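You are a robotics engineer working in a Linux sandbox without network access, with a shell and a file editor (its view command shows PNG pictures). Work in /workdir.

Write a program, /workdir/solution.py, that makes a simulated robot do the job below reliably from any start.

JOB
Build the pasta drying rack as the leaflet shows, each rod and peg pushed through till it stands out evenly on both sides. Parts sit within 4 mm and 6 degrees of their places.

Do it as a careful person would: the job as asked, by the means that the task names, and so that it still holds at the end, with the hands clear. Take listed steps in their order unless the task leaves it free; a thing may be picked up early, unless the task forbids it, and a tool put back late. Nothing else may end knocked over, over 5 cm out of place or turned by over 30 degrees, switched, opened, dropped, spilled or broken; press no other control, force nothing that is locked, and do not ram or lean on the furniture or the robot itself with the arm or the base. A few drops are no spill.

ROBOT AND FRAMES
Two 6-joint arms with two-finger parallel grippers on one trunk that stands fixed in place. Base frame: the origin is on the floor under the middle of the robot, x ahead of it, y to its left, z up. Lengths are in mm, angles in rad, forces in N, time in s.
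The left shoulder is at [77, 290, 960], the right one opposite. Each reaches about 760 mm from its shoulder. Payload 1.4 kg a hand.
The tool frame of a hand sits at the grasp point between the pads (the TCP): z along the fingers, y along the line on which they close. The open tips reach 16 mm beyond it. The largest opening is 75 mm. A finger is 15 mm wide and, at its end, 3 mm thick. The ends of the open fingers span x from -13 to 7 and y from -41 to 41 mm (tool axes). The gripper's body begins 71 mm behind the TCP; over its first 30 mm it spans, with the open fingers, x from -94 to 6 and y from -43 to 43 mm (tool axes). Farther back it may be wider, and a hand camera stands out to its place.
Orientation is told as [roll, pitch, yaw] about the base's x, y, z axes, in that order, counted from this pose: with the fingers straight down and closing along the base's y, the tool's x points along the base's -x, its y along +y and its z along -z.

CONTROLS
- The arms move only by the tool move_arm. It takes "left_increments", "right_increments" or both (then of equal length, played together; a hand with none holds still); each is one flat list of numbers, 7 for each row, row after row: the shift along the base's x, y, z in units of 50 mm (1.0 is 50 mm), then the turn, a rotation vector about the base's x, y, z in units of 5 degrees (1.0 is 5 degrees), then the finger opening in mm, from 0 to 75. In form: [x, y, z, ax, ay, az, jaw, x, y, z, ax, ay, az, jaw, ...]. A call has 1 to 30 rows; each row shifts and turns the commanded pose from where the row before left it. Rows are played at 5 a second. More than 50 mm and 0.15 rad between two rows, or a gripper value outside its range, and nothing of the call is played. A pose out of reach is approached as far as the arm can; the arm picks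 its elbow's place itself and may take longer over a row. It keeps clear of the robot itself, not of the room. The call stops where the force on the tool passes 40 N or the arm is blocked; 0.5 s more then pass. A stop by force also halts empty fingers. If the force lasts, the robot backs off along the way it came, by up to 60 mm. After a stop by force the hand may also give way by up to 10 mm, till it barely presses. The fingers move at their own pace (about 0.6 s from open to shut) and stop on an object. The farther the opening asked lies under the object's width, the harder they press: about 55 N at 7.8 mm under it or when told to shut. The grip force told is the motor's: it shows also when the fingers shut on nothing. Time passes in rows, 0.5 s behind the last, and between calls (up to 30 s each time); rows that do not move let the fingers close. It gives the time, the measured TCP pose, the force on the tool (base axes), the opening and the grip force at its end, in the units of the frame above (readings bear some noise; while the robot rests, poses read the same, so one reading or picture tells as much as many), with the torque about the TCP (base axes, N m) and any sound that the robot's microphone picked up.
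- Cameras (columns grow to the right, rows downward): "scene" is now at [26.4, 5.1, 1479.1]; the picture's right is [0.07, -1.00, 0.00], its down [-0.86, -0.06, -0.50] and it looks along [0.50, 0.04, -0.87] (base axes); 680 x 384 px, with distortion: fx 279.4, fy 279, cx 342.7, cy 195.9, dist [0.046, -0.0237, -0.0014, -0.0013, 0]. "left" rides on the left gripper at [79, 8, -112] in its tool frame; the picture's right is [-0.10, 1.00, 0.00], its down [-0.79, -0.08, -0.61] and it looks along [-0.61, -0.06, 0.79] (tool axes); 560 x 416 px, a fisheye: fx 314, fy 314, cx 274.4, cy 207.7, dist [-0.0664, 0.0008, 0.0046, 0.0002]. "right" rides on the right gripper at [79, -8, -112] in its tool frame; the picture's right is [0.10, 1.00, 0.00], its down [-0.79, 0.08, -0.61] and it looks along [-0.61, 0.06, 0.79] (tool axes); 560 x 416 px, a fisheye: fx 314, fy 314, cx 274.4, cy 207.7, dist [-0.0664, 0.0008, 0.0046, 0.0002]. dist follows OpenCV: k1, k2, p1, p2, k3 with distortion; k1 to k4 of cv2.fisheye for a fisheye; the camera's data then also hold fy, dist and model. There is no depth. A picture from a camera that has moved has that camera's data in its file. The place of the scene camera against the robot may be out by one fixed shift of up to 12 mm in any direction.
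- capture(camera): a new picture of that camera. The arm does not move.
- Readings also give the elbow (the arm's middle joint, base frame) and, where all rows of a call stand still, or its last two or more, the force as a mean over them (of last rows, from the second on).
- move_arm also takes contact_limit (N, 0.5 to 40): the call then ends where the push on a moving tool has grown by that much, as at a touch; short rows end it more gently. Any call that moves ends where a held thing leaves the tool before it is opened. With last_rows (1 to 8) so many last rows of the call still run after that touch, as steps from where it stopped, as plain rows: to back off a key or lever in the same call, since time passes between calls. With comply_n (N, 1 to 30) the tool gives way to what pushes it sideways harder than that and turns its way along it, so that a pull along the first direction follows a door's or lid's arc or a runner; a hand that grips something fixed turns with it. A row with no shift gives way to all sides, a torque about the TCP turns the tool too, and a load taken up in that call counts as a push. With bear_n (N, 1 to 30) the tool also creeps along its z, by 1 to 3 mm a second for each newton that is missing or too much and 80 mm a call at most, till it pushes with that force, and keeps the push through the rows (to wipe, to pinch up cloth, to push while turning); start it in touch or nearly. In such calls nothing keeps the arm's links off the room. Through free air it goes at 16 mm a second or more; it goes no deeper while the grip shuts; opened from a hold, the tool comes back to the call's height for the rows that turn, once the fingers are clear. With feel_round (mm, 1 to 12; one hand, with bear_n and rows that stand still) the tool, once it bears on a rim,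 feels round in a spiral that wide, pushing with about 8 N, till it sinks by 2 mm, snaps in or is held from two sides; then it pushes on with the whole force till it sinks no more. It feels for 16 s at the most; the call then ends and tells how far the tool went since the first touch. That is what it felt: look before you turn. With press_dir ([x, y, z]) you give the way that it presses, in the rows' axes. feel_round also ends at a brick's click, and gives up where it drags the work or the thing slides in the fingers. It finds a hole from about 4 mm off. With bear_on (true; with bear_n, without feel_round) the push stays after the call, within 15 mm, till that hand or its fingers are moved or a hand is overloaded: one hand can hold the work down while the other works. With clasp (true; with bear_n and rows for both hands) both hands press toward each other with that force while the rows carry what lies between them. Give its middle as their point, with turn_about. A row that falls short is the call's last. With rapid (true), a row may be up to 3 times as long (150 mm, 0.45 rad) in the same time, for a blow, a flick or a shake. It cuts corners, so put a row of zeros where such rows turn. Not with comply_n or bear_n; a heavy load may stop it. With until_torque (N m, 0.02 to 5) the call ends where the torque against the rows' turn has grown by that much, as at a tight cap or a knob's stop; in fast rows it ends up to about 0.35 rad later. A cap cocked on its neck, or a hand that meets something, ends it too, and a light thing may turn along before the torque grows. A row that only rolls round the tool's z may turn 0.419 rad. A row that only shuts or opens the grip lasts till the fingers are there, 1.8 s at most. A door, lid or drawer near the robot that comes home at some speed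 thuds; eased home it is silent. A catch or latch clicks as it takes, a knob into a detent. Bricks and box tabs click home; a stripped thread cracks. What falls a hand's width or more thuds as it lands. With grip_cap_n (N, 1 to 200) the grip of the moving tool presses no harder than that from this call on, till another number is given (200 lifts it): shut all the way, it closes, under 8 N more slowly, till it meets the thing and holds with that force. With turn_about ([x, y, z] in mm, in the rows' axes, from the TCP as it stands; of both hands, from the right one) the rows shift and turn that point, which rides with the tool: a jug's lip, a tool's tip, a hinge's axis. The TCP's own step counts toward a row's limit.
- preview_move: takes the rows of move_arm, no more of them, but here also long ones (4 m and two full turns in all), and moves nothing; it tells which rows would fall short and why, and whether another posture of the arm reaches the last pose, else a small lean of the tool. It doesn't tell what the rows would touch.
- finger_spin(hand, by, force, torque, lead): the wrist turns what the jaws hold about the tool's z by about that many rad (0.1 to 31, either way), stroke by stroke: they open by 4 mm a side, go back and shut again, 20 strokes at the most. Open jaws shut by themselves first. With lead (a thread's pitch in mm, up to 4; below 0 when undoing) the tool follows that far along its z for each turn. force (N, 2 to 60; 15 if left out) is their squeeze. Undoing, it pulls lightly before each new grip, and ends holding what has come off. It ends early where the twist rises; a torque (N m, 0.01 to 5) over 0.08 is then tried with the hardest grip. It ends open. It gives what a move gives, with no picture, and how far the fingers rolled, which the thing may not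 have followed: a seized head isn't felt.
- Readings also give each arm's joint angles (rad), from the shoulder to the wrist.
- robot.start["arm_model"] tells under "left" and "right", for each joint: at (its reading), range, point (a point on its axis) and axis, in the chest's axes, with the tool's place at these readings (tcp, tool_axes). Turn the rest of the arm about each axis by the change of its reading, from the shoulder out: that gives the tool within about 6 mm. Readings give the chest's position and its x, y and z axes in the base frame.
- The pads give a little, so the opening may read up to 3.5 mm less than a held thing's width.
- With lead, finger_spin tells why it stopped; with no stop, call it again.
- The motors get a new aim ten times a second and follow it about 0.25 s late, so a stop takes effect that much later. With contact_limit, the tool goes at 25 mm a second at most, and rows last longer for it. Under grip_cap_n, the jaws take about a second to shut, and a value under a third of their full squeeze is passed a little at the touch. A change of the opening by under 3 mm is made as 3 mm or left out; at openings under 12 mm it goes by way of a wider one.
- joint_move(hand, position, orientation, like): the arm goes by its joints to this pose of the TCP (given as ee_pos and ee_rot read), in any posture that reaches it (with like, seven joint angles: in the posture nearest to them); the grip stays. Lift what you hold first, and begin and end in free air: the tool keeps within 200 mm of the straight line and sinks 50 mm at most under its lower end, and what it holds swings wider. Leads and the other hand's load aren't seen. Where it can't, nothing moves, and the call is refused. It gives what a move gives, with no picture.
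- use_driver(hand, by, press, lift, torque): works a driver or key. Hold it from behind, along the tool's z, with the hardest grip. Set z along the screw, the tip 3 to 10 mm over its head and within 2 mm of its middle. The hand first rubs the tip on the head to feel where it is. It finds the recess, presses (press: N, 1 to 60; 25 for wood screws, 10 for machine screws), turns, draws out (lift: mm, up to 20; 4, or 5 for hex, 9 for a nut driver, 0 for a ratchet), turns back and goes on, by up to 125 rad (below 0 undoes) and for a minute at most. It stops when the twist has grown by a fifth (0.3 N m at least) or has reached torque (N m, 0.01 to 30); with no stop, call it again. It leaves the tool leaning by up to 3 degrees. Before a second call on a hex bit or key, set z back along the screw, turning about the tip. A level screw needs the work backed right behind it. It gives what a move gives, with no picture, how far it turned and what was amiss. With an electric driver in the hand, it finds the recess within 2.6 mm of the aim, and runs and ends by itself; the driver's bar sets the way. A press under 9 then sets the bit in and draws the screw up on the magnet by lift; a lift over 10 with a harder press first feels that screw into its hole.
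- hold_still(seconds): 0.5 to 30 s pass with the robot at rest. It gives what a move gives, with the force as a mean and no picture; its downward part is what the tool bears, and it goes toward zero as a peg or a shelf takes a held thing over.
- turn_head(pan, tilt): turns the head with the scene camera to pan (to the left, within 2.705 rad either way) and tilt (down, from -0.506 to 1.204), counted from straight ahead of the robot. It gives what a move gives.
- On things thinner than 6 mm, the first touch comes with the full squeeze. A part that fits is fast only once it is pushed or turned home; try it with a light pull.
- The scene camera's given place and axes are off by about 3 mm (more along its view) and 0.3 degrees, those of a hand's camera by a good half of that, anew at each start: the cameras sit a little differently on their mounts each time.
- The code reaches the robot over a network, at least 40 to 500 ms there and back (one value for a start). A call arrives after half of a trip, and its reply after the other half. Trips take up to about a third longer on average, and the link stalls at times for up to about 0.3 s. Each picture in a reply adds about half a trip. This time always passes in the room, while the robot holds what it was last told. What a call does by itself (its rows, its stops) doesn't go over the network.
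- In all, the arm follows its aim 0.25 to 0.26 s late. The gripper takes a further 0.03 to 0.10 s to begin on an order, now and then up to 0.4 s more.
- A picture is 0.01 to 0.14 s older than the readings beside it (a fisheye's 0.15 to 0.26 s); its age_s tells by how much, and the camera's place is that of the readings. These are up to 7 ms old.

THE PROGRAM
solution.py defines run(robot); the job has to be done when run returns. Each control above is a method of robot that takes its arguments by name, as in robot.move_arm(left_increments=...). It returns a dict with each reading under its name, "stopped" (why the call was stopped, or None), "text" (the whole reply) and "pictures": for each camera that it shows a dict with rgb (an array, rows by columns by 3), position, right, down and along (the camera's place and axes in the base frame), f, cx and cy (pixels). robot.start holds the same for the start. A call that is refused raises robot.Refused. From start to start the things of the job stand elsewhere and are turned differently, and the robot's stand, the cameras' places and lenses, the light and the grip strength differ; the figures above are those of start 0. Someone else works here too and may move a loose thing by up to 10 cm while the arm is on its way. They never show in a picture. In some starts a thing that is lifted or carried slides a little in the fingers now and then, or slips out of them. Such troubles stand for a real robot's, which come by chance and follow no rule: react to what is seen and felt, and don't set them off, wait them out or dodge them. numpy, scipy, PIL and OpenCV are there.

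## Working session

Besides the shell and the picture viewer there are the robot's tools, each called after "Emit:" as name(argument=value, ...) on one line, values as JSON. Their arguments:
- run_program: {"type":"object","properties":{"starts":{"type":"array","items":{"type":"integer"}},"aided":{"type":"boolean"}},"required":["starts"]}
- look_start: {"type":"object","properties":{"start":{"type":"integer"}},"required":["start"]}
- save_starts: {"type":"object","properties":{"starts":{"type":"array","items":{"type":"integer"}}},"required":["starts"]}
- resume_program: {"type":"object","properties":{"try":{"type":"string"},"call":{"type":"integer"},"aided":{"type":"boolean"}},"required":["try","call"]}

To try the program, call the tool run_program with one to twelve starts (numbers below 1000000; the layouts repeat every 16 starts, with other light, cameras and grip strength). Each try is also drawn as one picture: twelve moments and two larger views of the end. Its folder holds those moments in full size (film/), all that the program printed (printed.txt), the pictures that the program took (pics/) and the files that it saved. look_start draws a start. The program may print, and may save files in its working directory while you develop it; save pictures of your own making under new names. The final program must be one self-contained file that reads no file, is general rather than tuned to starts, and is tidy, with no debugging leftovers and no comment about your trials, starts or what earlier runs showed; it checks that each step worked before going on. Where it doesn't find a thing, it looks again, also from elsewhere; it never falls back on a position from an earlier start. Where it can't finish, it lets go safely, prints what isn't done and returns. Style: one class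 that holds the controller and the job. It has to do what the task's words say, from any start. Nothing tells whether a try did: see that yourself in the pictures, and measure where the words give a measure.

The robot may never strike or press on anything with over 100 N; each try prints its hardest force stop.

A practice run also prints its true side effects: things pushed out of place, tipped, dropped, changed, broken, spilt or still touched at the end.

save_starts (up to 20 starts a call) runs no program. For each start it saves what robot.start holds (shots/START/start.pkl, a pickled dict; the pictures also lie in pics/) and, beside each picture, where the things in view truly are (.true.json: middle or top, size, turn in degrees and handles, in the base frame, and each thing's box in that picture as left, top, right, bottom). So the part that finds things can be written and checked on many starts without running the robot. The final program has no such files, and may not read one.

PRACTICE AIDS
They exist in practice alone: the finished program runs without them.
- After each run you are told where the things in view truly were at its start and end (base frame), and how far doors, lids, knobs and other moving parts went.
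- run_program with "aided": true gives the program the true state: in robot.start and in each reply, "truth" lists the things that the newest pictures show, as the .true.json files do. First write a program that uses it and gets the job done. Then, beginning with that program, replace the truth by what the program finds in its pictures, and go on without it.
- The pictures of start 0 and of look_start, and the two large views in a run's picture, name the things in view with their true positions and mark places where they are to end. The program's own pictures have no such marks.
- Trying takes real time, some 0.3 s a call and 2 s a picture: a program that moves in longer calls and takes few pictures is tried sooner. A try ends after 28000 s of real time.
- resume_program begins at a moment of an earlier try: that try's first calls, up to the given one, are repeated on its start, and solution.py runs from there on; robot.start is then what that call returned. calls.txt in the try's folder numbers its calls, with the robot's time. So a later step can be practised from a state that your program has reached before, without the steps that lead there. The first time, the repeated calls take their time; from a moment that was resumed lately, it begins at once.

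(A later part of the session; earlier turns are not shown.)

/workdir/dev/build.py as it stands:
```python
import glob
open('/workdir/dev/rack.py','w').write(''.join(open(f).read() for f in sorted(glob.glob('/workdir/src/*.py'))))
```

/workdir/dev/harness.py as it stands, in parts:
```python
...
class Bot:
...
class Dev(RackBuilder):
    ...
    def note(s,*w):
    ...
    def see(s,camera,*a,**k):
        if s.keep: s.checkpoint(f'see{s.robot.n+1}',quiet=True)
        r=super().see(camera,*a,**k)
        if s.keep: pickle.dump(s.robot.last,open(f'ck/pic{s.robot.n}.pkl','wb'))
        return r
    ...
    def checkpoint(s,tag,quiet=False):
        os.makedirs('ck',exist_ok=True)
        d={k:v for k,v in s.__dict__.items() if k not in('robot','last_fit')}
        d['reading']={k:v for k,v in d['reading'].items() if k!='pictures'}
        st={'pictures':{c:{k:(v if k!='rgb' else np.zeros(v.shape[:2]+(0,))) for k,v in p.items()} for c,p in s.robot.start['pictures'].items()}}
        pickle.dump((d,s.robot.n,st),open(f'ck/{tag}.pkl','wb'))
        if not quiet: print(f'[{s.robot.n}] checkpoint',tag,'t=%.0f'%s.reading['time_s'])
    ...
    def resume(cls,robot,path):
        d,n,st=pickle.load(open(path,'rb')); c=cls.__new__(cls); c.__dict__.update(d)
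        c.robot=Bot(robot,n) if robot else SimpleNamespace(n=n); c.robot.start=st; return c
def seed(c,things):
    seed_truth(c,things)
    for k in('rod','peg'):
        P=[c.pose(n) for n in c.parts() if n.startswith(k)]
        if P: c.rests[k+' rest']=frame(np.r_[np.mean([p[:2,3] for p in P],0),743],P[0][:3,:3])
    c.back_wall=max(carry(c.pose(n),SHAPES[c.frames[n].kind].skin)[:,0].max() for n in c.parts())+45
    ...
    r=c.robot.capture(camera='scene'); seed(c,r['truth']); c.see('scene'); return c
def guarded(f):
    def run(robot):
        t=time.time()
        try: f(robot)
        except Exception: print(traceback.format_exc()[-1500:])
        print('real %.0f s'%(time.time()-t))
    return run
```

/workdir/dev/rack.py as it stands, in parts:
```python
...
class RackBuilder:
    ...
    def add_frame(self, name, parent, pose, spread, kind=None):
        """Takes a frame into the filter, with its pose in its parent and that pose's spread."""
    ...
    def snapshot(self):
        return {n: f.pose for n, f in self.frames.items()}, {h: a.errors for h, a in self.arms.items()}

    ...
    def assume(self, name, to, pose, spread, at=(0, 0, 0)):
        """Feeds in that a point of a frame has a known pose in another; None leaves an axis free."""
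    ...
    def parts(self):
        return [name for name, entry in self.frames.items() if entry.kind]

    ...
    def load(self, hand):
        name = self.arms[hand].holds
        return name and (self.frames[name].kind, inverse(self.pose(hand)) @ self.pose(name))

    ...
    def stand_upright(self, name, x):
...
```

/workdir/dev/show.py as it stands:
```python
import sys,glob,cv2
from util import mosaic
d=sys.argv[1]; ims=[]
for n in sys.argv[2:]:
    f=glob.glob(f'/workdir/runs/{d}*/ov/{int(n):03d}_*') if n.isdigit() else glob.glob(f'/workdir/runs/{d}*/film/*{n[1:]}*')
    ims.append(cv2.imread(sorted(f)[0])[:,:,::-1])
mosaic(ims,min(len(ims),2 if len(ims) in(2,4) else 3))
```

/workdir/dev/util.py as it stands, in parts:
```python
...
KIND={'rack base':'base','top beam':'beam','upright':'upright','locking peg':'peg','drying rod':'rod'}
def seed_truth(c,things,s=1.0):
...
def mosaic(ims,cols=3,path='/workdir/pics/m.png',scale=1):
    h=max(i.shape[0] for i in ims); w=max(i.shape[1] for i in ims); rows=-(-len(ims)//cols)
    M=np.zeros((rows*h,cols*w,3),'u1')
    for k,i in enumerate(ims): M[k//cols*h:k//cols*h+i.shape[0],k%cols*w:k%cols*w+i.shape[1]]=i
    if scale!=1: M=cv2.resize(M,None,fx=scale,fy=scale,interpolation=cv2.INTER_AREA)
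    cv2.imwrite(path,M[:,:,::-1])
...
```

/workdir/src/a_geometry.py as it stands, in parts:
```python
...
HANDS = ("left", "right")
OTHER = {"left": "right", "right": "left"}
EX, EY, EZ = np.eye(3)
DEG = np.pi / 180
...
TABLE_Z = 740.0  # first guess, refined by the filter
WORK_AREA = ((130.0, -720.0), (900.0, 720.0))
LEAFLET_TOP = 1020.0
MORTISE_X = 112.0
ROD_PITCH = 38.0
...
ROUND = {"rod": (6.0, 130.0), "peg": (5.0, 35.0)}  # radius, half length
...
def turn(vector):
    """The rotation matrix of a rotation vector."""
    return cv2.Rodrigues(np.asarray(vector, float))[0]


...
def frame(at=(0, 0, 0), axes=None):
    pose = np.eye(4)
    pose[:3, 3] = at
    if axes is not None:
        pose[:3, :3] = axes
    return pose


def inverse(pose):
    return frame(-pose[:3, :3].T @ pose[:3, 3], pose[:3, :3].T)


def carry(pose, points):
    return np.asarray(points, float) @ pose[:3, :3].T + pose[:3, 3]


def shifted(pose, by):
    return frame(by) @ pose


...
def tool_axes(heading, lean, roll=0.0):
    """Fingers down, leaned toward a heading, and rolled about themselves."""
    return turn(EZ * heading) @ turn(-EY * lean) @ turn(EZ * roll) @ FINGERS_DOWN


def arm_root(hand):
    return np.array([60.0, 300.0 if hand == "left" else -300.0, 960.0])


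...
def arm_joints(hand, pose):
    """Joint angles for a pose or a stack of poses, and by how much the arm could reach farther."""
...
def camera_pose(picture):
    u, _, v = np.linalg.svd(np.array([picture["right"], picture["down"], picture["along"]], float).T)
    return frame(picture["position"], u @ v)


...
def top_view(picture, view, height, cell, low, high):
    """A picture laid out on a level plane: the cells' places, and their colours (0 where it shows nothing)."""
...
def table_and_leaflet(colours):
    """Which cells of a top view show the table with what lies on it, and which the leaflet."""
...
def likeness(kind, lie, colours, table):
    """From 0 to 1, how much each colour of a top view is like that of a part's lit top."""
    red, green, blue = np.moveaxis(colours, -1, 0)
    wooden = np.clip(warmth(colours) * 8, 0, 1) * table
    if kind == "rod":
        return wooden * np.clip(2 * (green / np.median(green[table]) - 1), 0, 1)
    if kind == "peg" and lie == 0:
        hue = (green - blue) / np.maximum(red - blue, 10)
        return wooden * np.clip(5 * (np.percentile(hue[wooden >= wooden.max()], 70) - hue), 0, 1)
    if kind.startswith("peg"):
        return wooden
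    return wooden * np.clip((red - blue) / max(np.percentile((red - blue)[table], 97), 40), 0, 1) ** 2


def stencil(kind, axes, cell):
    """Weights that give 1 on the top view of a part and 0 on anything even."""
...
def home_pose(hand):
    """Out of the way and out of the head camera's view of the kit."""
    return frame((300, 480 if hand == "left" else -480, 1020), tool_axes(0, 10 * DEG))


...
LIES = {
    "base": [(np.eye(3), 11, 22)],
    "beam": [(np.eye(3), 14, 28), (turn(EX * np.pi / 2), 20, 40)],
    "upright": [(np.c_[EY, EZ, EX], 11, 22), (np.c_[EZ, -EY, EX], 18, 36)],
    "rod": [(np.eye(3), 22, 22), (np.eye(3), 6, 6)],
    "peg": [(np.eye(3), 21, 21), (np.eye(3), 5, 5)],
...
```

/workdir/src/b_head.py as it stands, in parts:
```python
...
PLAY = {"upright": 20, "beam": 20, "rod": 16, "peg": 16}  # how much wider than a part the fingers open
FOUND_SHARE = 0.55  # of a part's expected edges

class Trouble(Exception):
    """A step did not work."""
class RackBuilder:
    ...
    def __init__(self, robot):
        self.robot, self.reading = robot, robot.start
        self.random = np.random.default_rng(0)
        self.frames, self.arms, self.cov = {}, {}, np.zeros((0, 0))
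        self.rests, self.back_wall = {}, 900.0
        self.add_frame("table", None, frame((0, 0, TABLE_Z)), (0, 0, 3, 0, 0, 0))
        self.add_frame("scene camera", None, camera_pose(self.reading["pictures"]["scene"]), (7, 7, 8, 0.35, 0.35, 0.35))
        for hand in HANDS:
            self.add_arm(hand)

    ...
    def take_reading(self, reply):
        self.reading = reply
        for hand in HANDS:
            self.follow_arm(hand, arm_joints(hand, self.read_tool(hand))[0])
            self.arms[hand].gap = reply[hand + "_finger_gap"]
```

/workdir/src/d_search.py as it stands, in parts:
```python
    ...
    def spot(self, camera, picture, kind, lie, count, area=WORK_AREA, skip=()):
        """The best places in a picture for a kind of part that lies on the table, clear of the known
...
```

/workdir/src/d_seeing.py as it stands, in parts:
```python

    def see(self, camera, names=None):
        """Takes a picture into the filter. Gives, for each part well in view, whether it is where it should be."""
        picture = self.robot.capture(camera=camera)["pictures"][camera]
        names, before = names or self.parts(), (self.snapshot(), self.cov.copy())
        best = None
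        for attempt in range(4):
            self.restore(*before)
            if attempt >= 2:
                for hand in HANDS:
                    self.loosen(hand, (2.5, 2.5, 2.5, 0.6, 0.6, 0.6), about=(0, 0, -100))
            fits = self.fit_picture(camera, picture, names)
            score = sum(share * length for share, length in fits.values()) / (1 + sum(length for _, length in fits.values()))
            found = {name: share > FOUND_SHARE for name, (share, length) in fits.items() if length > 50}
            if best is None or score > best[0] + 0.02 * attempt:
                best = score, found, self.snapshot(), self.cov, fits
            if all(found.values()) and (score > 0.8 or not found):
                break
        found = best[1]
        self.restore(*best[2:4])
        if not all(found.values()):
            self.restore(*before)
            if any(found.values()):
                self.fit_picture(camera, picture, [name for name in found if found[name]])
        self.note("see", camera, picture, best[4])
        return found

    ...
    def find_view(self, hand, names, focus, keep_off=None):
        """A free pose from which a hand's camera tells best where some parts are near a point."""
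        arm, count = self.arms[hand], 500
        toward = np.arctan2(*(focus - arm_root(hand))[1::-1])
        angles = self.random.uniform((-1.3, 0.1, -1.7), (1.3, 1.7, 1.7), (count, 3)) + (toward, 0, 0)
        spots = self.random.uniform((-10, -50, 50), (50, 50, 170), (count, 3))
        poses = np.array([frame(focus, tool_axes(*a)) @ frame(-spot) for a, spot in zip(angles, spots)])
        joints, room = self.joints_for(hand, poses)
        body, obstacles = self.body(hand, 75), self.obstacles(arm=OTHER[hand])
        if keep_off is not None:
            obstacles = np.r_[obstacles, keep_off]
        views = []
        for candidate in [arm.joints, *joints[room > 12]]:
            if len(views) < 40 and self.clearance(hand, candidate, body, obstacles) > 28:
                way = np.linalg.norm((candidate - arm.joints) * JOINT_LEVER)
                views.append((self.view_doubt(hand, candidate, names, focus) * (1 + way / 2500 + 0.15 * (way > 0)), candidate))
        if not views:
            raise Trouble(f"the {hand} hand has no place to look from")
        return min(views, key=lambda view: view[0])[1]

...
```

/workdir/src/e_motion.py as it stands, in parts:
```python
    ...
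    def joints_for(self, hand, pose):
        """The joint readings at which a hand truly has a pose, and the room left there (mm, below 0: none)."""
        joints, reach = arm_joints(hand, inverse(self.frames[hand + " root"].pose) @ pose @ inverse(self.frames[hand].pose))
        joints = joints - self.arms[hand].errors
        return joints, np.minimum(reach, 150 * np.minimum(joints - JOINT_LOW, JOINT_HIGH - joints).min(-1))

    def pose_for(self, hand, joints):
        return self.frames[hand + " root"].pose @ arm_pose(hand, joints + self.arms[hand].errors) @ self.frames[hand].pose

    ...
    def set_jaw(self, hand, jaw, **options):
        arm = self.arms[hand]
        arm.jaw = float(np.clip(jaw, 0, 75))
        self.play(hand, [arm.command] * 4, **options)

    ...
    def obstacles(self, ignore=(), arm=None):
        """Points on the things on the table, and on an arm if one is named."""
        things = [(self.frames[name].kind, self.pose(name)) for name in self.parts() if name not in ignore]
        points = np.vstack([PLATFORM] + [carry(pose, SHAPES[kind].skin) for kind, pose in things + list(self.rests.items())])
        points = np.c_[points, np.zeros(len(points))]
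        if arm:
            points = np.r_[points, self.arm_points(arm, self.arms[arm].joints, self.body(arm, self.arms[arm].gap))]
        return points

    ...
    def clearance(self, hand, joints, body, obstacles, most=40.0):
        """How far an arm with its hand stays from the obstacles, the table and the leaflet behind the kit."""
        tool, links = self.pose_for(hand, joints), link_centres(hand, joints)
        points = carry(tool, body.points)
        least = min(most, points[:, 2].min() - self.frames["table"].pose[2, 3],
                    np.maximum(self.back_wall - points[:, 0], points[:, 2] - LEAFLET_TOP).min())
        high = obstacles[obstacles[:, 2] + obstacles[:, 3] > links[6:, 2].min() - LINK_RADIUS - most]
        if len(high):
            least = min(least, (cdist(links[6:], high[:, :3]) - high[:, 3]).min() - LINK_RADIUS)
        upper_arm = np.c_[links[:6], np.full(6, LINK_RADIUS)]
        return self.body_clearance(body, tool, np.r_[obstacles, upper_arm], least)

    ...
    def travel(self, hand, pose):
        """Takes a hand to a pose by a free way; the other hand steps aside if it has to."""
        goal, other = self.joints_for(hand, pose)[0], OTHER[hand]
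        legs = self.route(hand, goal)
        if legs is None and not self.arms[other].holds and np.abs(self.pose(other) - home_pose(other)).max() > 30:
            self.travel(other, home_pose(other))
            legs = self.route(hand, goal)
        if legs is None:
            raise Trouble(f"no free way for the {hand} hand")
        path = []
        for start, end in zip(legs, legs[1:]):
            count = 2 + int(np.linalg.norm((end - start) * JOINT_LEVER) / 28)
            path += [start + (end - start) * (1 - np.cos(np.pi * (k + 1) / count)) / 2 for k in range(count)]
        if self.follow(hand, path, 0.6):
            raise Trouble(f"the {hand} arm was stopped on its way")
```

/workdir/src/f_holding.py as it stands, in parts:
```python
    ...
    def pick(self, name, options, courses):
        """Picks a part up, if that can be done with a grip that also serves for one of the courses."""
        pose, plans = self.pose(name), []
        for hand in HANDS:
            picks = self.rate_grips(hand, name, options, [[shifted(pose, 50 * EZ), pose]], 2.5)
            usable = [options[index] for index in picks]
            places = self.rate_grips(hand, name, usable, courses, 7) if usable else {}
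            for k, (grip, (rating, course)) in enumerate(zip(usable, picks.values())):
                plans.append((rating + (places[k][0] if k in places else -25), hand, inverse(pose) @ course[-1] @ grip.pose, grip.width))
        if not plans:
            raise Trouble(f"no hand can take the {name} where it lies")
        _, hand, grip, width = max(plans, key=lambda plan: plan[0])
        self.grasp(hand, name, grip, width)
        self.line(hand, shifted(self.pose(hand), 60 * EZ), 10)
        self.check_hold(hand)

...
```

```bash
cd /workdir/dev && cat > t10.py <<'EOF'
from harness import *
ims=[]
for st in (18,22):
    log=pickle.load(open(f'../runs/009_start{st}/log.pkl','rb'))
    cam,p,r,T=log[1]
    P,col=top_view(p,camera_pose(p),762,3,*WORK_AREA); tb=table_and_leaflet(col)[0]
    L=likeness('upright',0,col,tb); S=stencil('upright',LIES['upright'][0][0],3); print(S.shape)
    up=np.mean([t['centre'] for t in T if t['name']=='upright'],0); i,j=((up[:2]-WORK_AREA[0])/3).astype(int)
    a=col[i-47:i+48,j-35:j+35]; b=np.dstack([L[i-47:i+48,j-35:j+35]*255]*3); s=np.dstack([128+S/np.abs(S).max()*127*4]*3)[:95,30:65].clip(0,255)
    ims.append(cv2.resize(np.hstack([a,b,s])[::-1,::-1].astype('u1'),None,fx=4,fy=4,interpolation=0))
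mosaic(ims,2)
EOF
python t10.py
```

```text
(93, 93)Traceback (most recent call last):
  File "/workdir/dev/t10.py", line 10, in <module>
    ims.append(cv2.resize(np.hstack([a,b,s])[::-1,::-1].astype('u1'),None,fx=4,fy=4,interpolation=0))
                          ~~~~~~~~~^^^^^^^^^
    return _nx.concatenate(arrs, 1, dtype=dtype, casting=casting)
           ~~~~~~~~~~~~~~~^^^^^^^^^^^^^^^^^^^^^^^^^^^^^^^^^^^^^^^
ValueError: all the input array dimensions except for the concatenation axis must match exactly, but along dimension 0, the array at index 0 has size 95 and the array at index 2 has size 93
```

View /workdir/pics/m.png

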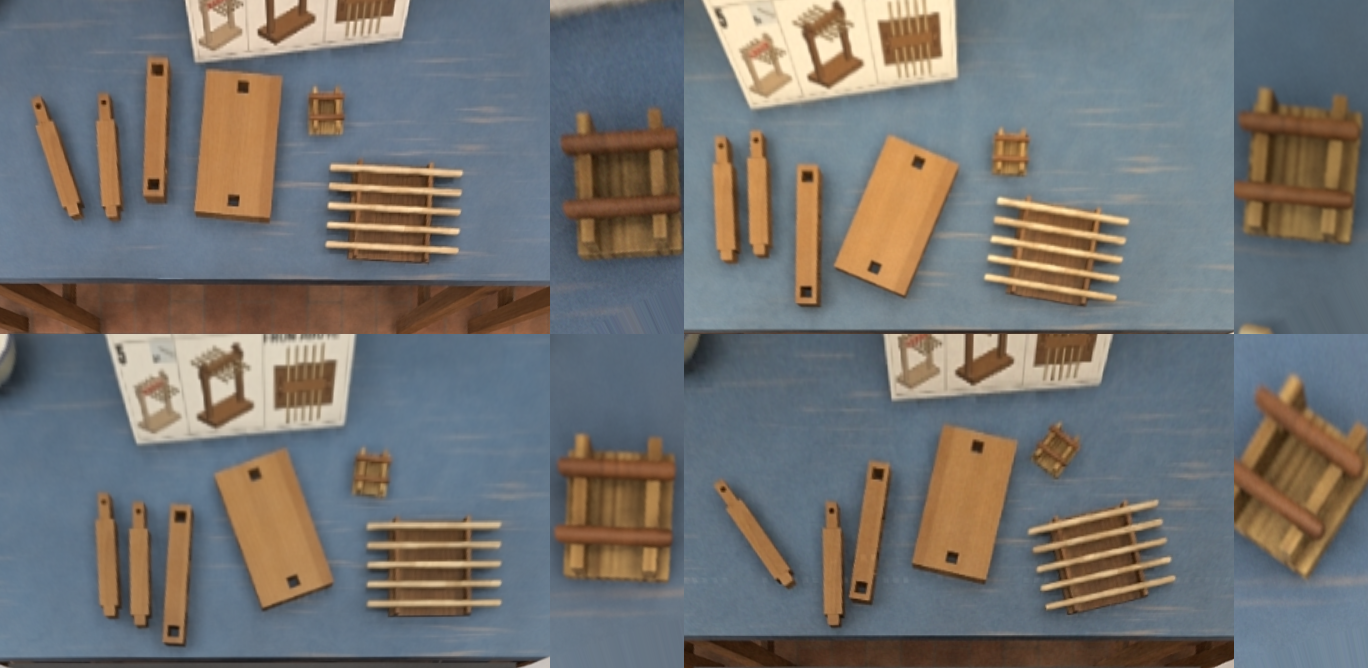

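```bash
cd /workdir/dev && sed -i 's/i-47:i+48/i-46:i+47/g' t10.py && python t10.py && python -c "
import cv2; a=cv2.imread('../pics/m.png'); cv2.imwrite('../pics/m.png',a[:,:700])"
```

```text
(93, 93)
(93, 93)
```

View /workdir/pics/m.png

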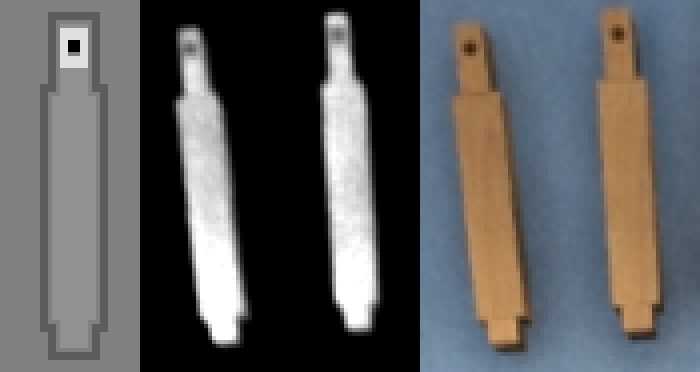

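```bash
cd /workdir && python - <<'EOF'
a=open('src/a_geometry.py').read()
a=a.replace('''    return wooden * np.clip((red - blue) / max(np.percentile((red - blue)[table], 97), 40), 0, 1) ** 2''','''    return wooden * np.clip(3.3 * (red / np.percentile(red[wooden >= wooden.max()], 60) - 0.6), 0, 1)''')
open('src/a_geometry.py','w').write(a)
EOF
python dev/build.py; cd dev; python t9.py | cut -d'|' -f1-4
```

```text
16  | base 0.89[-3. -1.] 0.41 | beam 0.84 0.54 | upright 0.88 0.86(1 -1 -3) 0.38 
17  | base 0.93[ 3. -8.] 0.38 | beam 0.90 0.53 | upright 0.94 0.86 0.37 
18  | base 0.93[6. 0.] 0.37 | beam 0.94 0.58 | upright 0.91 0.88(-2 0 -3) 0.40 
19  | base 0.87[-3.  5.] 0.42 | beam 0.94 0.56 | upright 0.86(-3 3 -3) 0.85 0.38 
20  | base 0.96[-7. -8.] 0.40 | beam 0.93 0.56 | upright 0.90 0.85 0.36 
21  | base 0.89[ 7. -2.] 0.40 | beam 0.89 0.55 | upright 0.87 0.83 0.39 
22  | base 0.94[ 2. -4.] 0.37 | beam 0.89 0.55 | upright 0.87 0.81 0.37 
23  | base 0.90[ 1. -3.] 0.40 | beam 0.91 0.54 | upright 0.92 0.87 0.37 
```

```bash
cd /workdir && cat >> src/d_search.py <<'EOF'

    def register(self, name, camera, pose, slack):
        """Takes a part that a camera spotted into the filter; it lies level, give or take some slack (mm)."""
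        kind, view = name.split()[0], self.pose(camera + " camera")
        upward = np.abs(pose[2, :3]) > 0.7
        spread = np.r_[np.where(upward, slack, 30), np.where(upward, 10, slack / 3)]
        spread[4] *= kind not in ROUND
        self.add_frame(name, "table", shifted(pose, -TABLE_Z * EZ), spread, kind)
        self.assume(name, camera + " camera", inverse(view) @ pose,
                    [None if up else 4 + slack for up in upward] + [(4 if kind == "peg" else 2) if up else None for up in upward])

    def spot_missing(self, camera, picture, area=WORK_AREA):
        """Looks in a picture for the parts whose places are not known."""
        for kind in KIT:
            for lie in range(len(LIES[kind])):
                names = [name for name in self.missing() if name.startswith(kind)]
                if not names or (kind == "peg" and camera == "scene"):
                    break
                spots = self.spot(camera, picture, kind, lie, len(names), area)
                self.note("spots", kind, lie, [round(score, 2) for score, _ in spots])
                for name, (score, pose) in zip(names, spots):
                    if score > SPOT_SCORE[kind][lie]:
                        if kind == "base" and pose[0, 0] < 0:
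                            pose = pose @ frame(axes=turn(EZ * np.pi))
                        disturbed = name in self.frames and kind != "base"
                        self.register(name, camera, pose, (8 if kind in ROUND else 1.5) if disturbed else 0.2)

    def missing(self):
        return [name for name in NAMES if name not in self.parts()]

    def overlook(self, point, height):
        """Brings a free hand's camera high over a point of the table. Gives the hand, or None."""
        for hand in sorted(HANDS, key=lambda side: np.linalg.norm(arm_root(side) - point)):
            heading = np.arctan2(*(point - arm_root(hand))[1::-1])
            body, obstacles = self.body(hand, 75), self.obstacles()
            for lean, aside in product(np.arange(5, 56, 10) * DEG, (0, 0.5, -0.5)):
                pose = frame(point, tool_axes(heading + aside, lean)) @ frame((-15, 0, -height))
                joints, room = self.joints_for(hand, pose)
                if not self.arms[hand].holds and room > 15 and self.clearance(hand, joints, body, obstacles) > 35:
                    self.travel(hand, pose)
                    self.set_jaw(hand, 75)
                    return hand
        return None

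    def note_leaflet(self, picture):
        """Puts a screen of obstacle points where the leaflet stands, with some to spare on both sides."""
        places, colours = top_view(picture, self.pose("scene camera"), TABLE_Z, 3.0, *WORK_AREA)
        sheet = table_and_leaflet(colours)[1]
        columns = np.nonzero(sheet.any(0))[0]
        if len(columns) > 40:
            columns = columns[len(columns) // 4:-len(columns) // 4]
            foot = places[sheet[:, columns].argmax(0), columns]
            line = np.polyfit(foot[:, 1], foot[:, 0], 1)
            y, z = np.meshgrid(foot[:, 1].mean() + np.arange(-300, 301, 15), np.arange(0, 281, 15))
            self.leaflet = np.stack([np.polyval(line, y) + 0.15 * z, y, TABLE_Z + z], -1).reshape(-1, 3)

    def survey(self):
        """Finds the parts whose places are not known: with the head's camera, then with the hands' from above."""
        for hand in HANDS:
            self.travel(hand, home_pose(hand))
        picture = self.robot.capture(camera="scene")["pictures"]["scene"]
        self.spot_missing("scene", picture)
        if not len(self.leaflet):
            self.note_leaflet(picture)
        hints = []
        if any(name.startswith("peg") for name in self.missing()):
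            hints = self.spot("scene", picture, "peg rest", 0, 2) + self.spot("scene", picture, "peg", 1, 3)
        hints = [(pose[:3, 3], 130) for score, pose in sorted(hints, key=lambda hint: -hint[0]) if score > 0.4]
        hints += [(np.array([x, y, TABLE_Z]), 220) for x, y in product((400, 600), (-400, -150, 100, 350))]
        for point, height in hints:
            if not self.missing():
                return
            hand = self.overlook(point, height)
            if hand:
                self.see(hand)
                self.spot_missing(hand, self.picture, (point[:2] - height - 40, point[:2] + height + 40))
                self.see(hand, fresh=False)
        if self.missing():
            raise Trouble("cannot find: " + ", ".join(self.missing()))
EOF
python - <<'EOF'
a=open('/workdir/src/a_geometry.py').read()
a=a.replace('''LEAFLET_TOP = 1020.0
''','''KIT = {"base": 1, "beam": 1, "upright": 2, "rod": 5, "peg": 2}
NAMES = [kind if count == 1 else f"{kind} {k}" for kind, count in KIT.items() for k in range(count)]
''')
open('/workdir/src/a_geometry.py','w').write(a)
b=open('/workdir/src/b_head.py').read()
b=b.replace('''FOUND_SHARE''','''SPOT_SCORE = {"base": (0.6,), "beam": (0.68, 0.62), "upright": (0.62, 0.62), "rod": (0.48, 0.48), "peg": (0.45, 0.62)}
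FOUND_SHARE''',1).replace("self.rests, self.back_wall = {}, 900.0","self.rests, self.leaflet, self.picture = {}, np.zeros((0, 3)), None")
open('/workdir/src/b_head.py','w').write(b)
m=open('/workdir/src/e_motion.py').read()
m=m.replace('''        least = min(most, points[:, 2].min() - self.frames["table"].pose[2, 3],
                    np.maximum(self.back_wall - points[:, 0], points[:, 2] - LEAFLET_TOP).min())
''','''        least = min(most, points[:, 2].min() - self.frames["table"].pose[2, 3])
''').replace('''the obstacles, the table and the leaflet behind the kit."""''','''the obstacles and the table."""''')
m=m.replace('''        points = np.c_[points, np.zeros(len(points))]
        if arm:''','''        points = np.r_[np.c_[points, np.zeros(len(points))], np.c_[self.leaflet, np.full(len(self.leaflet), 8)]]
        if arm:''')
m=m.replace('''        goal, other = self.joints_for(hand, pose)[0], OTHER[hand]
''','''        goal, other = self.joints_for(hand, pose)[0], OTHER[hand]
        if np.abs(goal - self.arms[hand].joints).max() < 0.02:
            return
''')
open('/workdir/src/e_motion.py','w').write(m)
s=open('/workdir/src/d_seeing.py').read()
s=s.replace('''    def see(self, camera, names=None):''','''    def see(self, camera, fresh=True):''')
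s=s.replace('''        picture = self.robot.capture(camera=camera)["pictures"][camera]
        names, before = names or self.parts(), (self.snapshot(), self.cov.copy())
        best = None
''','''        if fresh:
            self.picture = self.robot.capture(camera=camera)["pictures"][camera]
        picture, names, before, best = self.picture, self.parts(), (self.snapshot(), self.cov.copy()), None
''')
s=s.replace('''        views = []
        for candidate in [arm.joints, *joints[room > 12]]:
            if len(views) < 40 and self.clearance(hand, candidate, body, obstacles) > 28:
''','''        views = []
        for candidate in [arm.joints, *joints[room > 12]]:
            if len(views) < 40 and carry(self.pose_for(hand, candidate), body.points)[:, 2].min() > TABLE_Z + 70 \\
                    and self.clearance(hand, candidate, body, obstacles) > 28:
''')
open('/workdir/src/d_seeing.py','w').write(s)
f=open('/workdir/src/f_holding.py').read()
f=f.replace('''        pose, plans = self.pose(name), []
''','''        pose, kind, plans = self.pose(name), self.frames[name].kind, []
        self.rests = {}
        if kind in ROUND and 17 < self.frames[name].pose[2, 3] < 25:
            level = turn(EZ * np.arctan2(-pose[0, 1], pose[1, 1]))
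            self.rests[kind + " rest"] = frame((*pose[:2, 3], self.pose("table")[2, 3] + 3), level)
''')
open('/workdir/src/f_holding.py','w').write(f)
EOF
cat > src/h_job.py <<'EOF'

    # ---------------------------------------------------------------- the job

    def get_ready(self):
        """Finds the kit, and shows it to both hands' cameras so that the filter learns the arms' errors."""
        self.take_reading(self.robot.turn_head(pan=0.0, tilt=1.0))
        picture = self.robot.capture(camera="scene")["pictures"]["scene"]
        self.add_frame("scene camera", None, camera_pose(picture), (7, 7, 8, 0.35, 0.35, 0.35))
        self.survey()
        for names in (["beam", "upright 0", "upright 1"], ["base", "rod 0", "rod 4"]):
            hand = self.overlook(np.mean([self.pose(name)[:3, 3] for name in names], 0), 170)
            if hand:
                self.see(hand)
EOF
python - <<'EOF'
b=open('/workdir/src/b_head.py').read()
b=b.replace('''        self.add_frame("scene camera", None, camera_pose(self.reading["pictures"]["scene"]), (7, 7, 8, 0.35, 0.35, 0.35))
''','')
open('/workdir/src/b_head.py','w').write(b)
h=open('/workdir/dev/harness.py').read()
h=h[:h.index('def seed(c,things)')]+'''def seed(c,things): seed_truth(c,things)
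def compare(c,things):
    """filter minus truth for the parts"""
    out=''
    for t in things:
        k=KIND.get(t['name']); N=[n for n in c.parts() if n.startswith(k or '?')]
        if N:
            n=min(N,key=lambda n:np.linalg.norm(c.pose(n)[:3,3]-t['centre'])); e=c.pose(n)[:3,3]-t['centre']
            out+=' %s(%.0f %.0f %.0f)'%(n[:2]+n[-1],*e)
    return out
'''+h[h.index('def guarded'):]
open('/workdir/dev/harness.py','w').write(h)
EOF
python dev/build.py; cat > solution.py <<'EOF'
import sys; sys.path.insert(0,'/workdir/dev')
from harness import *
@guarded
def run(robot):
    c=Dev(Bot(robot)); c.get_ready(); print(compare(c,c.robot.capture(camera='scene')['truth']))
    c.checkpoint('surveyed')
    for name,x in(('upright 0',112),('upright 1',-112)):
        for k in range(2):
            try: c.stand_upright(name,x); break
            except Trouble as e:
                print(e)
                if 'not where' not in str(e): return
                c.frames[name].kind=None; c.line('left',shifted(c.pose('left'),60*EZ)); c.survey()
        c.checkpoint(name[-1])
EOF
```

```text
(no output)
```

Emit:
run_program(starts=[0], aided=true)

```text
start 0: the program ran to its end; ended at 274 s after 103 calls; force stops 0; side effects: stendi post is still touched; picture: runs/010_start0/film.png
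truly, at the start (base frame, mm): rack base middle [559.0, 46.0, 751.0], turned -95.0 degrees; top beam middle [587.0, 208.0, 754.0], turned -92.0 degrees; upright middle [537.0, 305.0, 751.0], turned 6.0 degrees; locking peg middle [613.0, -128.0, 761.0], turned -89.0 degrees; upright middle [534.0, 408.0, 751.0], turned 20.0 degrees; locking peg middle [653.0, -128.0, 761.0], turned -89.0 degrees; drying rod middle [356.0, -257.0, 762.0], turned -93.0 degrees; drying rod middle [394.0, -259.0, 762.0], turned -93.0 degrees; drying rod middle [432.0, -261.0, 762.0], turned -93.0 degrees; drying rod middle [470.0, -263.0, 762.0], turned -93.0 degrees; drying rod middle [508.0, -265.0, 762.0], turned -93.0 degrees; rod rest middle [432.0, -261.0, 751.0], turned -93.0 degrees
truly, at the end (base frame, mm): rack base middle [559.0, 46.0, 751.0], turned -95.0 degrees; top beam middle [587.0, 208.0, 754.0], turned -92.0 degrees; upright middle [412.0, 60.0, 879.0], turned -96.0 degrees; locking peg middle [613.0, -128.0, 761.0], turned -89.0 degrees; upright middle [670.0, 37.0, 864.0], turned -95.0 degrees; locking peg middle [653.0, -128.0, 761.0], turned -89.0 degrees; drying rod middle [356.0, -257.0, 762.0], turned -93.0 degrees; drying rod middle [394.0, -259.0, 762.0], turned -93.0 degrees; drying rod middle [432.0, -261.0, 762.0], turned -93.0 degrees; drying rod middle [470.0, -263.0, 762.0], turned -93.0 degrees; drying rod middle [508.0, -265.0, 762.0], turned -93.0 degrees; peg rest middle [633.0, -128.0, 750.0], turned -89.0 degrees; rod rest middle [432.0, -261.0, 751.0], turned -93.0 degrees
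[0.76 0.62 0.49]
[51] see left bem:1.00/468 up0:0.82/774
[51] entered [-0.47 -0.56 18.84  0.16  0.03  0.04]
[53] see left bem:1.00/468 up0:0.81/662
[53] pushed [ 0.41 -1.22  3.    0.28 -0.48 -0.39]
[56] see left bem:1.00/468 up0:0.86/874
[56] released [ 0.06  0.1   0.41 -0.06 -0.13 -0.55]
[56] checkpoint 0 t=132
[59] see left bae:0.99/439 bem:0.95/914 up0:0.89/502 up1:0.98/530
[62] see left bem:0.97/955 up0:0.88/446 up1:0.99/612
[62] grasp upright 1 25 [ 2.87 -2.02 -0.22  0.    0.01  0.  ]
[63] grasp upright 1 0 [-0.01  0.17  0.19 -0.   -0.   -0.  ]
[71] see right up1:0.88/528
[74] see right bae:0.99/406 up1:0.96/611
[74] grasp upright 1 25 [-1.54 -0.03 -0.66  0.   -0.    0.  ]
[75] grasp upright 1 0 [ 1.48 -1.22  1.17  0.    0.    0.01]
[84] see left bae:0.98/680 bem:0.98/711 up0:0.80/547 ro0:0.76/138 ro2:0.80/132 pe0:0.59/63 pe1:0.56/63
[86] see left bae:0.98/652 bem:0.97/718 up0:0.75/550 up1:0.83/772 ro0:0.77/135 ro2:0.80/132 pe1:0.59/63
[86] line up upright 1 [ 1.44 23.25 59.64] [8.27 0.11 7.78] [0.59 1.22 0.41]
[88] see left bae:0.99/610 bem:0.98/724 up0:0.76/551 up1:0.80/745 ro0:0.67/108 pe0:0.57/63 pe1:0.47/63
[88] line up upright 1 [3.5  0.38 2.99] [ 0.42 -0.97  0.24] [0.46 0.75 0.38]
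[90] see left bae:0.98/602 bem:0.98/724 up0:0.78/551 up1:0.77/745 ro0:0.67/100 pe0:0.53/63 pe1:0.58/63
[90] line up upright 1 [ 0.02 -0.77 -0.57] [-0.04  0.02  0.18] [0.41 0.65 0.35]
[92] see left bae:0.98/595 bem:0.93/725 up0:0.78/550 up1:0.84/747 ro0:0.65/103 ro2:0.79/131 pe0:0.41/63 pe1:0.59/63
[92] line up upright 1 [-0.45  0.73  0.78] [ 0.28  0.22 -0.07] [0.39 0.62 0.36]
[94] see left bae:0.99/595 bem:0.97/728 up0:0.76/551 up1:0.76/746 ro0:0.68/100 ro2:0.78/131 pe0:0.46/64 pe1:0.57/63
[94] line up upright 1 [ 0.16 -0.82 -0.25] [-0.2  -0.12  0.2 ] [0.38 0.61 0.33]
[96] see left bae:0.99/586 bem:0.98/726 up0:0.74/551 up1:0.80/745 ro0:0.67/100 pe0:0.46/64 pe1:0.55/63
[96] line up upright 1 [-0.41  0.54 -0.62] [ 0.01  0.05 -0.18] [0.36 0.59 0.32]
[98] see left bae:0.99/562 bem:0.99/729 up0:0.76/551 up1:0.77/748 ro0:0.69/107 ro2:0.78/131 pe0:0.43/64 pe1:0.62/63
[98] entered [ 1.11  1.67 20.94  0.76 -0.32  0.19]
[100] see left bae:0.97/580 bem:0.98/729 up0:0.77/551 up1:0.80/748 ro0:0.71/127 ro2:0.69/131 ro3:0.76/127 pe1:0.51/63
[100] pushed [ 4.84  5.64 21.08  2.6  -1.62 -0.75]
[103] see left bae:0.93/579 bem:0.98/727 up0:0.79/550 up1:0.22/936 ro0:0.11/127 ro2:0.44/131 pe1:0.57/63
[103] released [ 4.84  5.64 21.1   2.61 -1.61 -0.76]
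[103] checkpoint 1 t=274
real 199 s
```

```bash
cd /workdir/dev && head -62 ../runs/010_start0/printed.txt | cut -c1-150; python show.py 010 42 51 53 96 98 100
```

```text
[5] spots base 0 [np.float64(0.89)]
[5] spots beam 0 [np.float64(0.85)]
[5] spots upright 0 [np.float64(0.86), np.float64(0.82)]
[5] spots rod 0 [np.float64(0.84), np.float64(0.81), np.float64(0.81), np.float64(0.8), np.float64(0.78)]
[9] see right bae:1.00/715 bem:1.00/458
[9] spots peg 0 [np.float64(0.48), np.float64(0.47)]
[9] see right bae:1.00/715 bem:1.00/458 pe0:0.73/187
[12] see left bae:0.99/733 bem:0.88/946 up0:0.89/575
[15] see right bae:0.91/752 bem:0.94/510 up1:0.88/408 ro0:0.97/507 ro2:1.00/473 ro4:0.20/53 pe0:0.79/125
 bae(4 -2 0) bem(3 -2 0) up1(2 -2 -0) pe0(2 -3 0) up0(2 -2 -0) pe1(3 -2 0) ro1(4 -4 0) ro4(3 -4 0) ro3(4 -2 0) ro2(4 -2 0) ro0(4 -2 0)
[16] checkpoint surveyed t=39
[19] see left bem:0.96/663 up0:0.96/564 up1:0.99/676
[22] see left bem:0.90/507 up0:0.95/605 up1:0.96/779
[22] grasp upright 0 25 [ 0.32 -0.24 -1.13  0.01 -0.01  0.  ]
[23] grasp upright 0 0 [ 0.04  0.02 -0.42 -0.01  0.   -0.  ]
[30] see right bae:0.98/753 bem:0.96/689 up0:0.90/506 ro0:0.66/92 pe0:0.74/53
[33] see right bae:0.98/810 bem:0.97/686 up0:0.95/579 ro0:0.79/82
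[33] grasp upright 0 25 [ 0.02 -1.92 -0.46  0.01  0.    0.01]
[34] grasp upright 0 0 [ 1.   -0.79  0.6   0.    0.   -0.  ]
[43] see left bem:1.00/474 up0:0.84/773
[45] see left bem:1.00/473 up0:0.80/780
[45] line up upright 0 [-1.34 -3.03 -0.39] [-0.65  0.37  0.11] [1.04 0.86 0.66]
[47] see left bem:1.00/473 up0:0.79/771
[47] line up upright 0 [ 2.85 -0.73  1.15] [ 0.17 -0.38 -0.29] [0.91 0.74 0.57]
[49] see left bem:1.00/474 up0:0.88/778
[49] line up upright 0 [ 0.09 -0.25 -1.17] [-0.16 -0.05  0.22] [0.76 0.62 0.49]
[51] see left bem:1.00/468 up0:0.82/774
[51] entered [-0.47 -0.56 18.84  0.16  0.03  0.04]
[53] see left bem:1.00/468 up0:0.81/662
[53] pushed [ 0.41 -1.22  3.    0.28 -0.48 -0.39]
[56] see left bem:1.00/468 up0:0.86/874
[56] released [ 0.06  0.1   0.41 -0.06 -0.13 -0.55]
[56] checkpoint 0 t=132
[59] see left bae:0.99/439 bem:0.95/914 up0:0.89/502 up1:0.98/530
[62] see left bem:0.97/955 up0:0.88/446 up1:0.99/612
[62] grasp upright 1 25 [ 2.87 -2.02 -0.22  0.    0.01  0.  ]
[63] grasp upright 1 0 [-0.01  0.17  0.19 -0.   -0.   -0.  ]
[71] see right up1:0.88/528
[74] see right bae:0.99/406 up1:0.96/611
[74] grasp upright 1 25 [-1.54 -0.03 -0.66  0.   -0.    0.  ]
[75] grasp upright 1 0 [ 1.48 -1.22  1.17  0.    0.    0.01]
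[84] see left bae:0.98/680 bem:0.98/711 up0:0.80/547 ro0:0.76/138 ro2:0.80/132 pe0:0.59/63 pe1:0.56/63
[86] see left bae:0.98/652 bem:0.97/718 up0:0.75/550 up1:0.83/772 ro0:0.77/135 ro2:0.80/132 pe1:0.59/63
[86] line up upright 1 [ 1.44 23.25 59.64] [8.27 0.11 7.78] [0.59 1.22 0.41]
[88] see left bae:0.99/610 bem:0.98/724 up0:0.76/551 up1:0.80/745 ro0:0.67/108 pe0:0.57/63 pe1:0.47/63
[88] line up upright 1 [3.5  0.38 2.99] [ 0.42 -0.97  0.24] [0.46 0.75 0.38]
[90] see left bae:0.98/602 bem:0.98/724 up0:0.78/551 up1:0.77/745 ro0:0.67/100 pe0:0.53/63 pe1:0.58/63
[90] line up upright 1 [ 0.02 -0.77 -0.57] [-0.04  0.02  0.18] [0.41 0.65 0.35]
[92] see left bae:0.98/595 bem:0.93/725 up0:0.78/550 up1:0.84/747 ro0:0.65/103 ro2:0.79/131 pe0:0.41/63 pe1:0.59/63
[92] line up upright 1 [-0.45  0.73  0.78] [ 0.28  0.22 -0.07] [0.39 0.62 0.36]
[94] see left bae:0.99/595 bem:0.97/728 up0:0.76/551 up1:0.76/746 ro0:0.68/100 ro2:0.78/131 pe0:0.46/64 pe1:0.57/63
[94] line up upright 1 [ 0.16 -0.82 -0.25] [-0.2  -0.12  0.2 ] [0.38 0.61 0.33]
[96] see left bae:0.99/586 bem:0.98/726 up0:0.74/551 up1:0.80/745 ro0:0.67/100 pe0:0.46/64 pe1:0.55/63
[96] line up upright 1 [-0.41  0.54 -0.62] [ 0.01  0.05 -0.18] [0.36 0.59 0.32]
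[98] see left bae:0.99/562 bem:0.99/729 up0:0.76/551 up1:0.77/748 ro0:0.69/107 ro2:0.78/131 pe0:0.43/64 pe1:0.62/63
[98] entered [ 1.11  1.67 20.94  0.76 -0.32  0.19]
[100] see left bae:0.97/580 bem:0.98/729 up0:0.77/551 up1:0.80/748 ro0:0.71/127 ro2:0.69/131 ro3:0.76/127 pe1:0.51/63
[100] pushed [ 4.84  5.64 21.08  2.6  -1.62 -0.75]
[103] see left bae:0.93/579 bem:0.98/727 up0:0.79/550 up1:0.22/936 ro0:0.11/127 ro2:0.44/131 pe1:0.57/63
[103] released [ 4.84  5.64 21.1   2.61 -1.61 -0.76]
[103] checkpoint 1 t=274
real 199 sTraceback (most recent call last):
  File "/workdir/dev/show.py", line 6, in <module>
    ims.append(cv2.imread(sorted(f)[0])[:,:,::-1])
                          ~~~~~~~~~^^^
IndexError: list index out of range
```

View /workdir/pics/m.png

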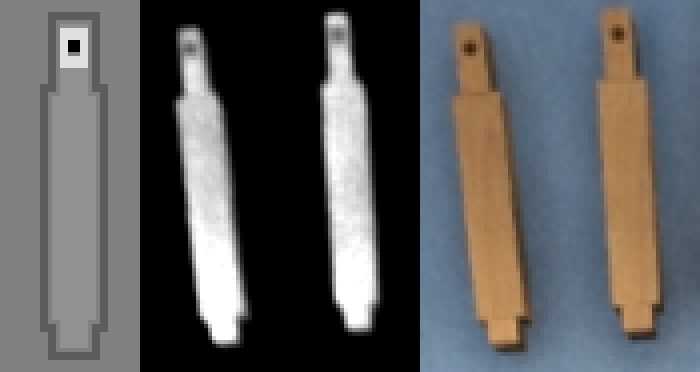

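```bash
cd /workdir/dev && python show.py 010 33 49 53 84 96 98
```

```text
(no output)
```

View /workdir/pics/m.png

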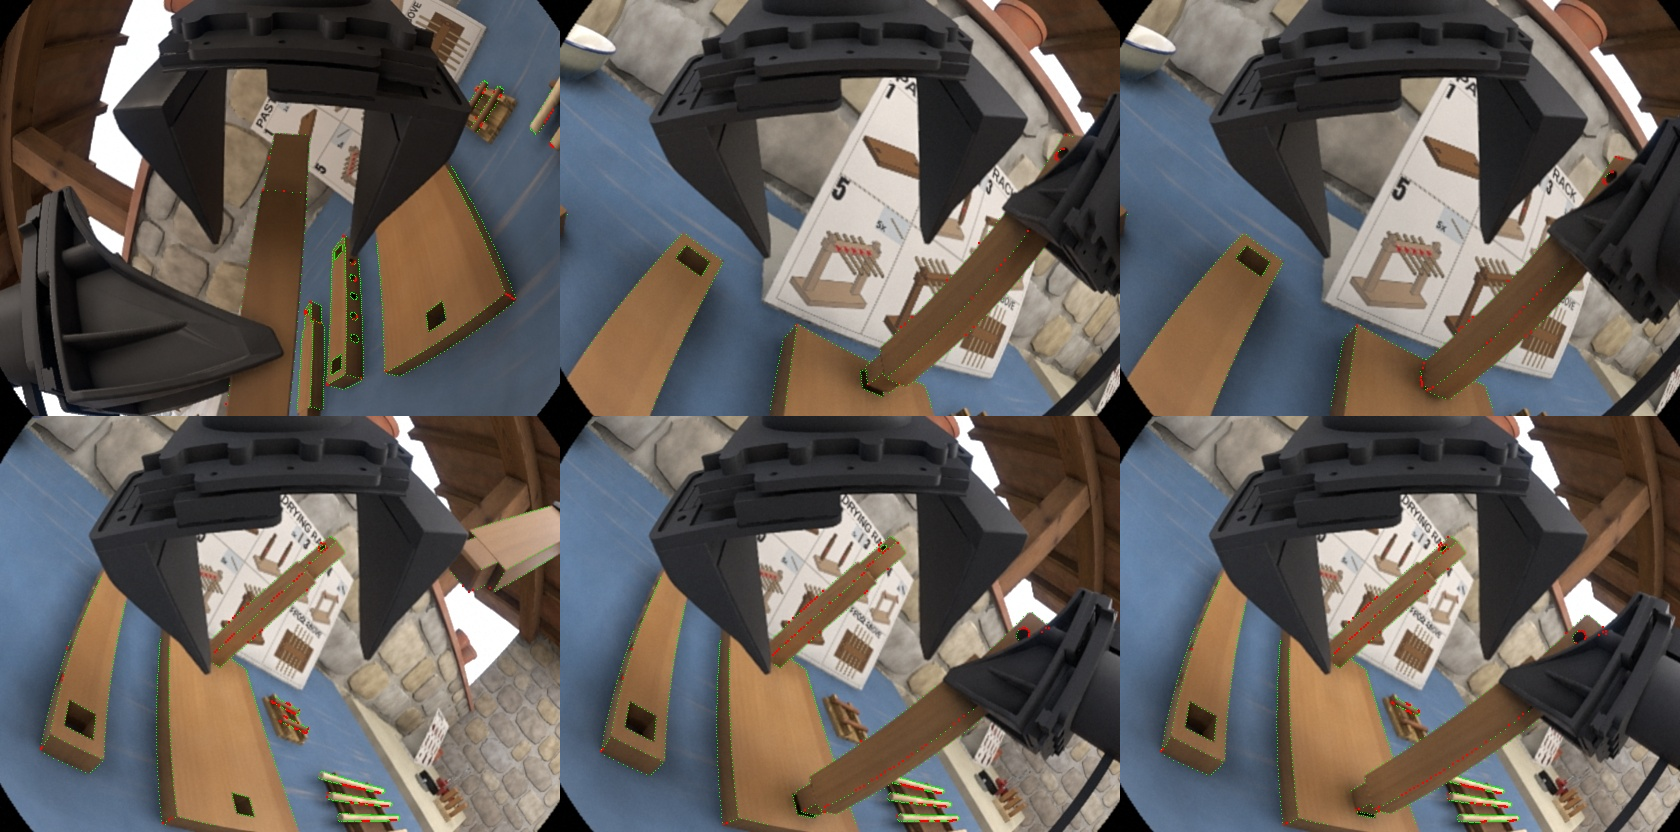

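```bash
cd /workdir/dev && sed -n 74,90p ../runs/010_start0/calls.txt | tr '\n' ';'; cat > t10.py <<'EOF'
from harness import *
np.set_printoptions(precision=1)
for n in (45,49,51,53,84,86,88,90,92,94,96,98,100):
    c=Dev.resume(None,f'../runs/010_start0/ck/see{n}.pkl'); a=c.arms['right']
    print(n,(a.joints/DEG),(arm_joints('right',a.command)[0]-a.joints)*1000,a.drag.round(),c.pose('right')[:3,3],c.reading['right_force'])
    if n==84: print(c.reading['text'][:500]); print(carry(c.pose('right camera'),(0,0,0)))
EOF
python t10.py
```

```text
74 209.2 s capture;75 211.8 s move_arm;76 213.6 s move_arm;77 215.2 s move_arm;78 217.3 s move_arm;79 227.3 s move_arm;80 230.1 s move_arm;81 232.4 s move_arm;82 239.5 s move_arm;83 240.6 s move_arm;84 240.7 s capture;85 244.5 s move_arm;86 244.6 s capture;87 247.2 s move_arm;88 247.3 s capture;89 251.0 s move_arm;90 251.1 s capture;45 [ 37.7  66.9  55.3 -30.4 -42.   -1.7] [ 4. 14.  9. -9. -9. -8.] [ 1.  1.  1. -1. -1. -1.] [678.6  34.6 938.4] [0.9, -1.2, -0.1]
49 [ 37.8  67.4  54.7 -30.7 -42.1  -1.5] [ 4. 14.  9. -9. -9. -8.] [ 1.  1.  1. -1. -1. -1.] [679.5  35.3 938.5] [0.8, -0.2, 0.3]
51 [ 37.8  67.6  55.3 -31.4 -42.3  -1.1] [  4.   26.8  -2.8 -11.1  -8.9 -12.3] [ 1.  1.  1. -1. -1. -1.] [678.6  34.3 933.7] [1.3, 0.1, 1.0]
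53 [ 37.8  69.8  55.2 -34.2 -42.7  -1.5] [  4.3  25.4 -15.9  -1.8  -4.   -4.6] [ 1.  1. -1. -1. -1. -1.] [679.1  33.7 917.8] [-3.4, -2.6, 0.2]
84 [ 46.9   6.4  97.5  -6.  -24.6  25.7] [  77.4   92.8   96.6  -72.5 -242.3  -69.5] [ 1.  1.  1. -1. -1. -1.] [ 457.3   49.3 1157.6] [-0.4, -1.3, 0.5]
time_s: 240.6
left_ee_pos: [441.0, 175.4, 915.4]
left_ee_rot: [-0.984, -0.461, 0.077]
left_force: [-1.8, -1.3, 0.1]
left_mean force: [-2.4, -0.96, 0.32]
left_ft_torque: [0.03, -0.06, 0.01]
left_finger_gap: 75.0
left_gripper_force: 0.1
left_joint angles: [-0.037, 0.363, 0.0, 1.965, 0.3, 0.606, 0.063]
left_elbow: [173.9, 304.0, 1207.1]
right_ee_pos: [458.1, 49.6, 1150.4]
right_ee_rot: [1.251, -1.161, -0.89]
right_force: [-0.4, -1.3, 0.5]
right_mean force: [0.58, -0.6, 0.42]
right_ft_torque: [0.05,
[ 336.9   29.2 1094.6]
86 [ 53.   22.2 105.4 -15.1 -45.1  22.6] [ 4. 14.  9. -9. -9.  8.] [ 1.  1.  1. -1. -1.  1.] [458.8  53.4 993.4] [-0.2, 0.8, 0.1]
88 [ 55.9  32.1 102.2 -15.5 -56.7  22.5] [ 4. 14.  9. -9. -9.  8.] [ 1.  1.  1. -1. -1.  1.] [456.   53.7 937.1] [0.5, -0.4, 0.2]
90 [ 55.9  32.6 101.1 -13.  -56.5  23.6] [ 4. 14.  9. -9. -9.  8.] [ 1.  1.  1. -1. -1.  1.] [455.4  54.1 933.7] [0.3, 0.5, -0.5]
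92 [ 55.9  32.6 100.4 -11.8 -56.7  24.3] [  4.4  14.3  10.9 -12.9  -9.3   5.5] [ 1.  1.  1. -1. -1.  1.] [455.7  54.5 935.3] [0.6, 0.0, 0.3]
94 [ 56.   32.7 101.  -13.2 -56.9  23.2] [ 3.8 14.1  7.2 -5.  -8.8 11.2] [ 1.  1.  1. -1. -1.  1.] [455.   54.3 934.1] [-1.2, -0.1, -1.0]
96 [ 56.1  33.  100.4 -12.3 -57.2  24. ] [  3.5  12.9  10.5 -11.   -7.6   6.3] [ 1.  1.  1. -1. -1.  1.] [454.9  55.1 933.6] [-0.2, -0.2, 0.0]
98 [ 56.   33.4 101.3 -14.8 -56.8  23.6] [  4.7  21.7   8.7  -0.9 -12.    9.1] [ 1.  1.  1. -1. -1.  1.] [456.   55.7 930.1] [0.8, -0.2, 1.3]
100 [ 56.1  34.6 101.9 -19.6 -58.3  23.1] [ 3.2 42.1 20.2 20.7 11.5 19. ] [ 1.  1.  1. -1. -1.  1.] [459.4  57.7 929.6] [-1.0, -0.7, 4.7]
```

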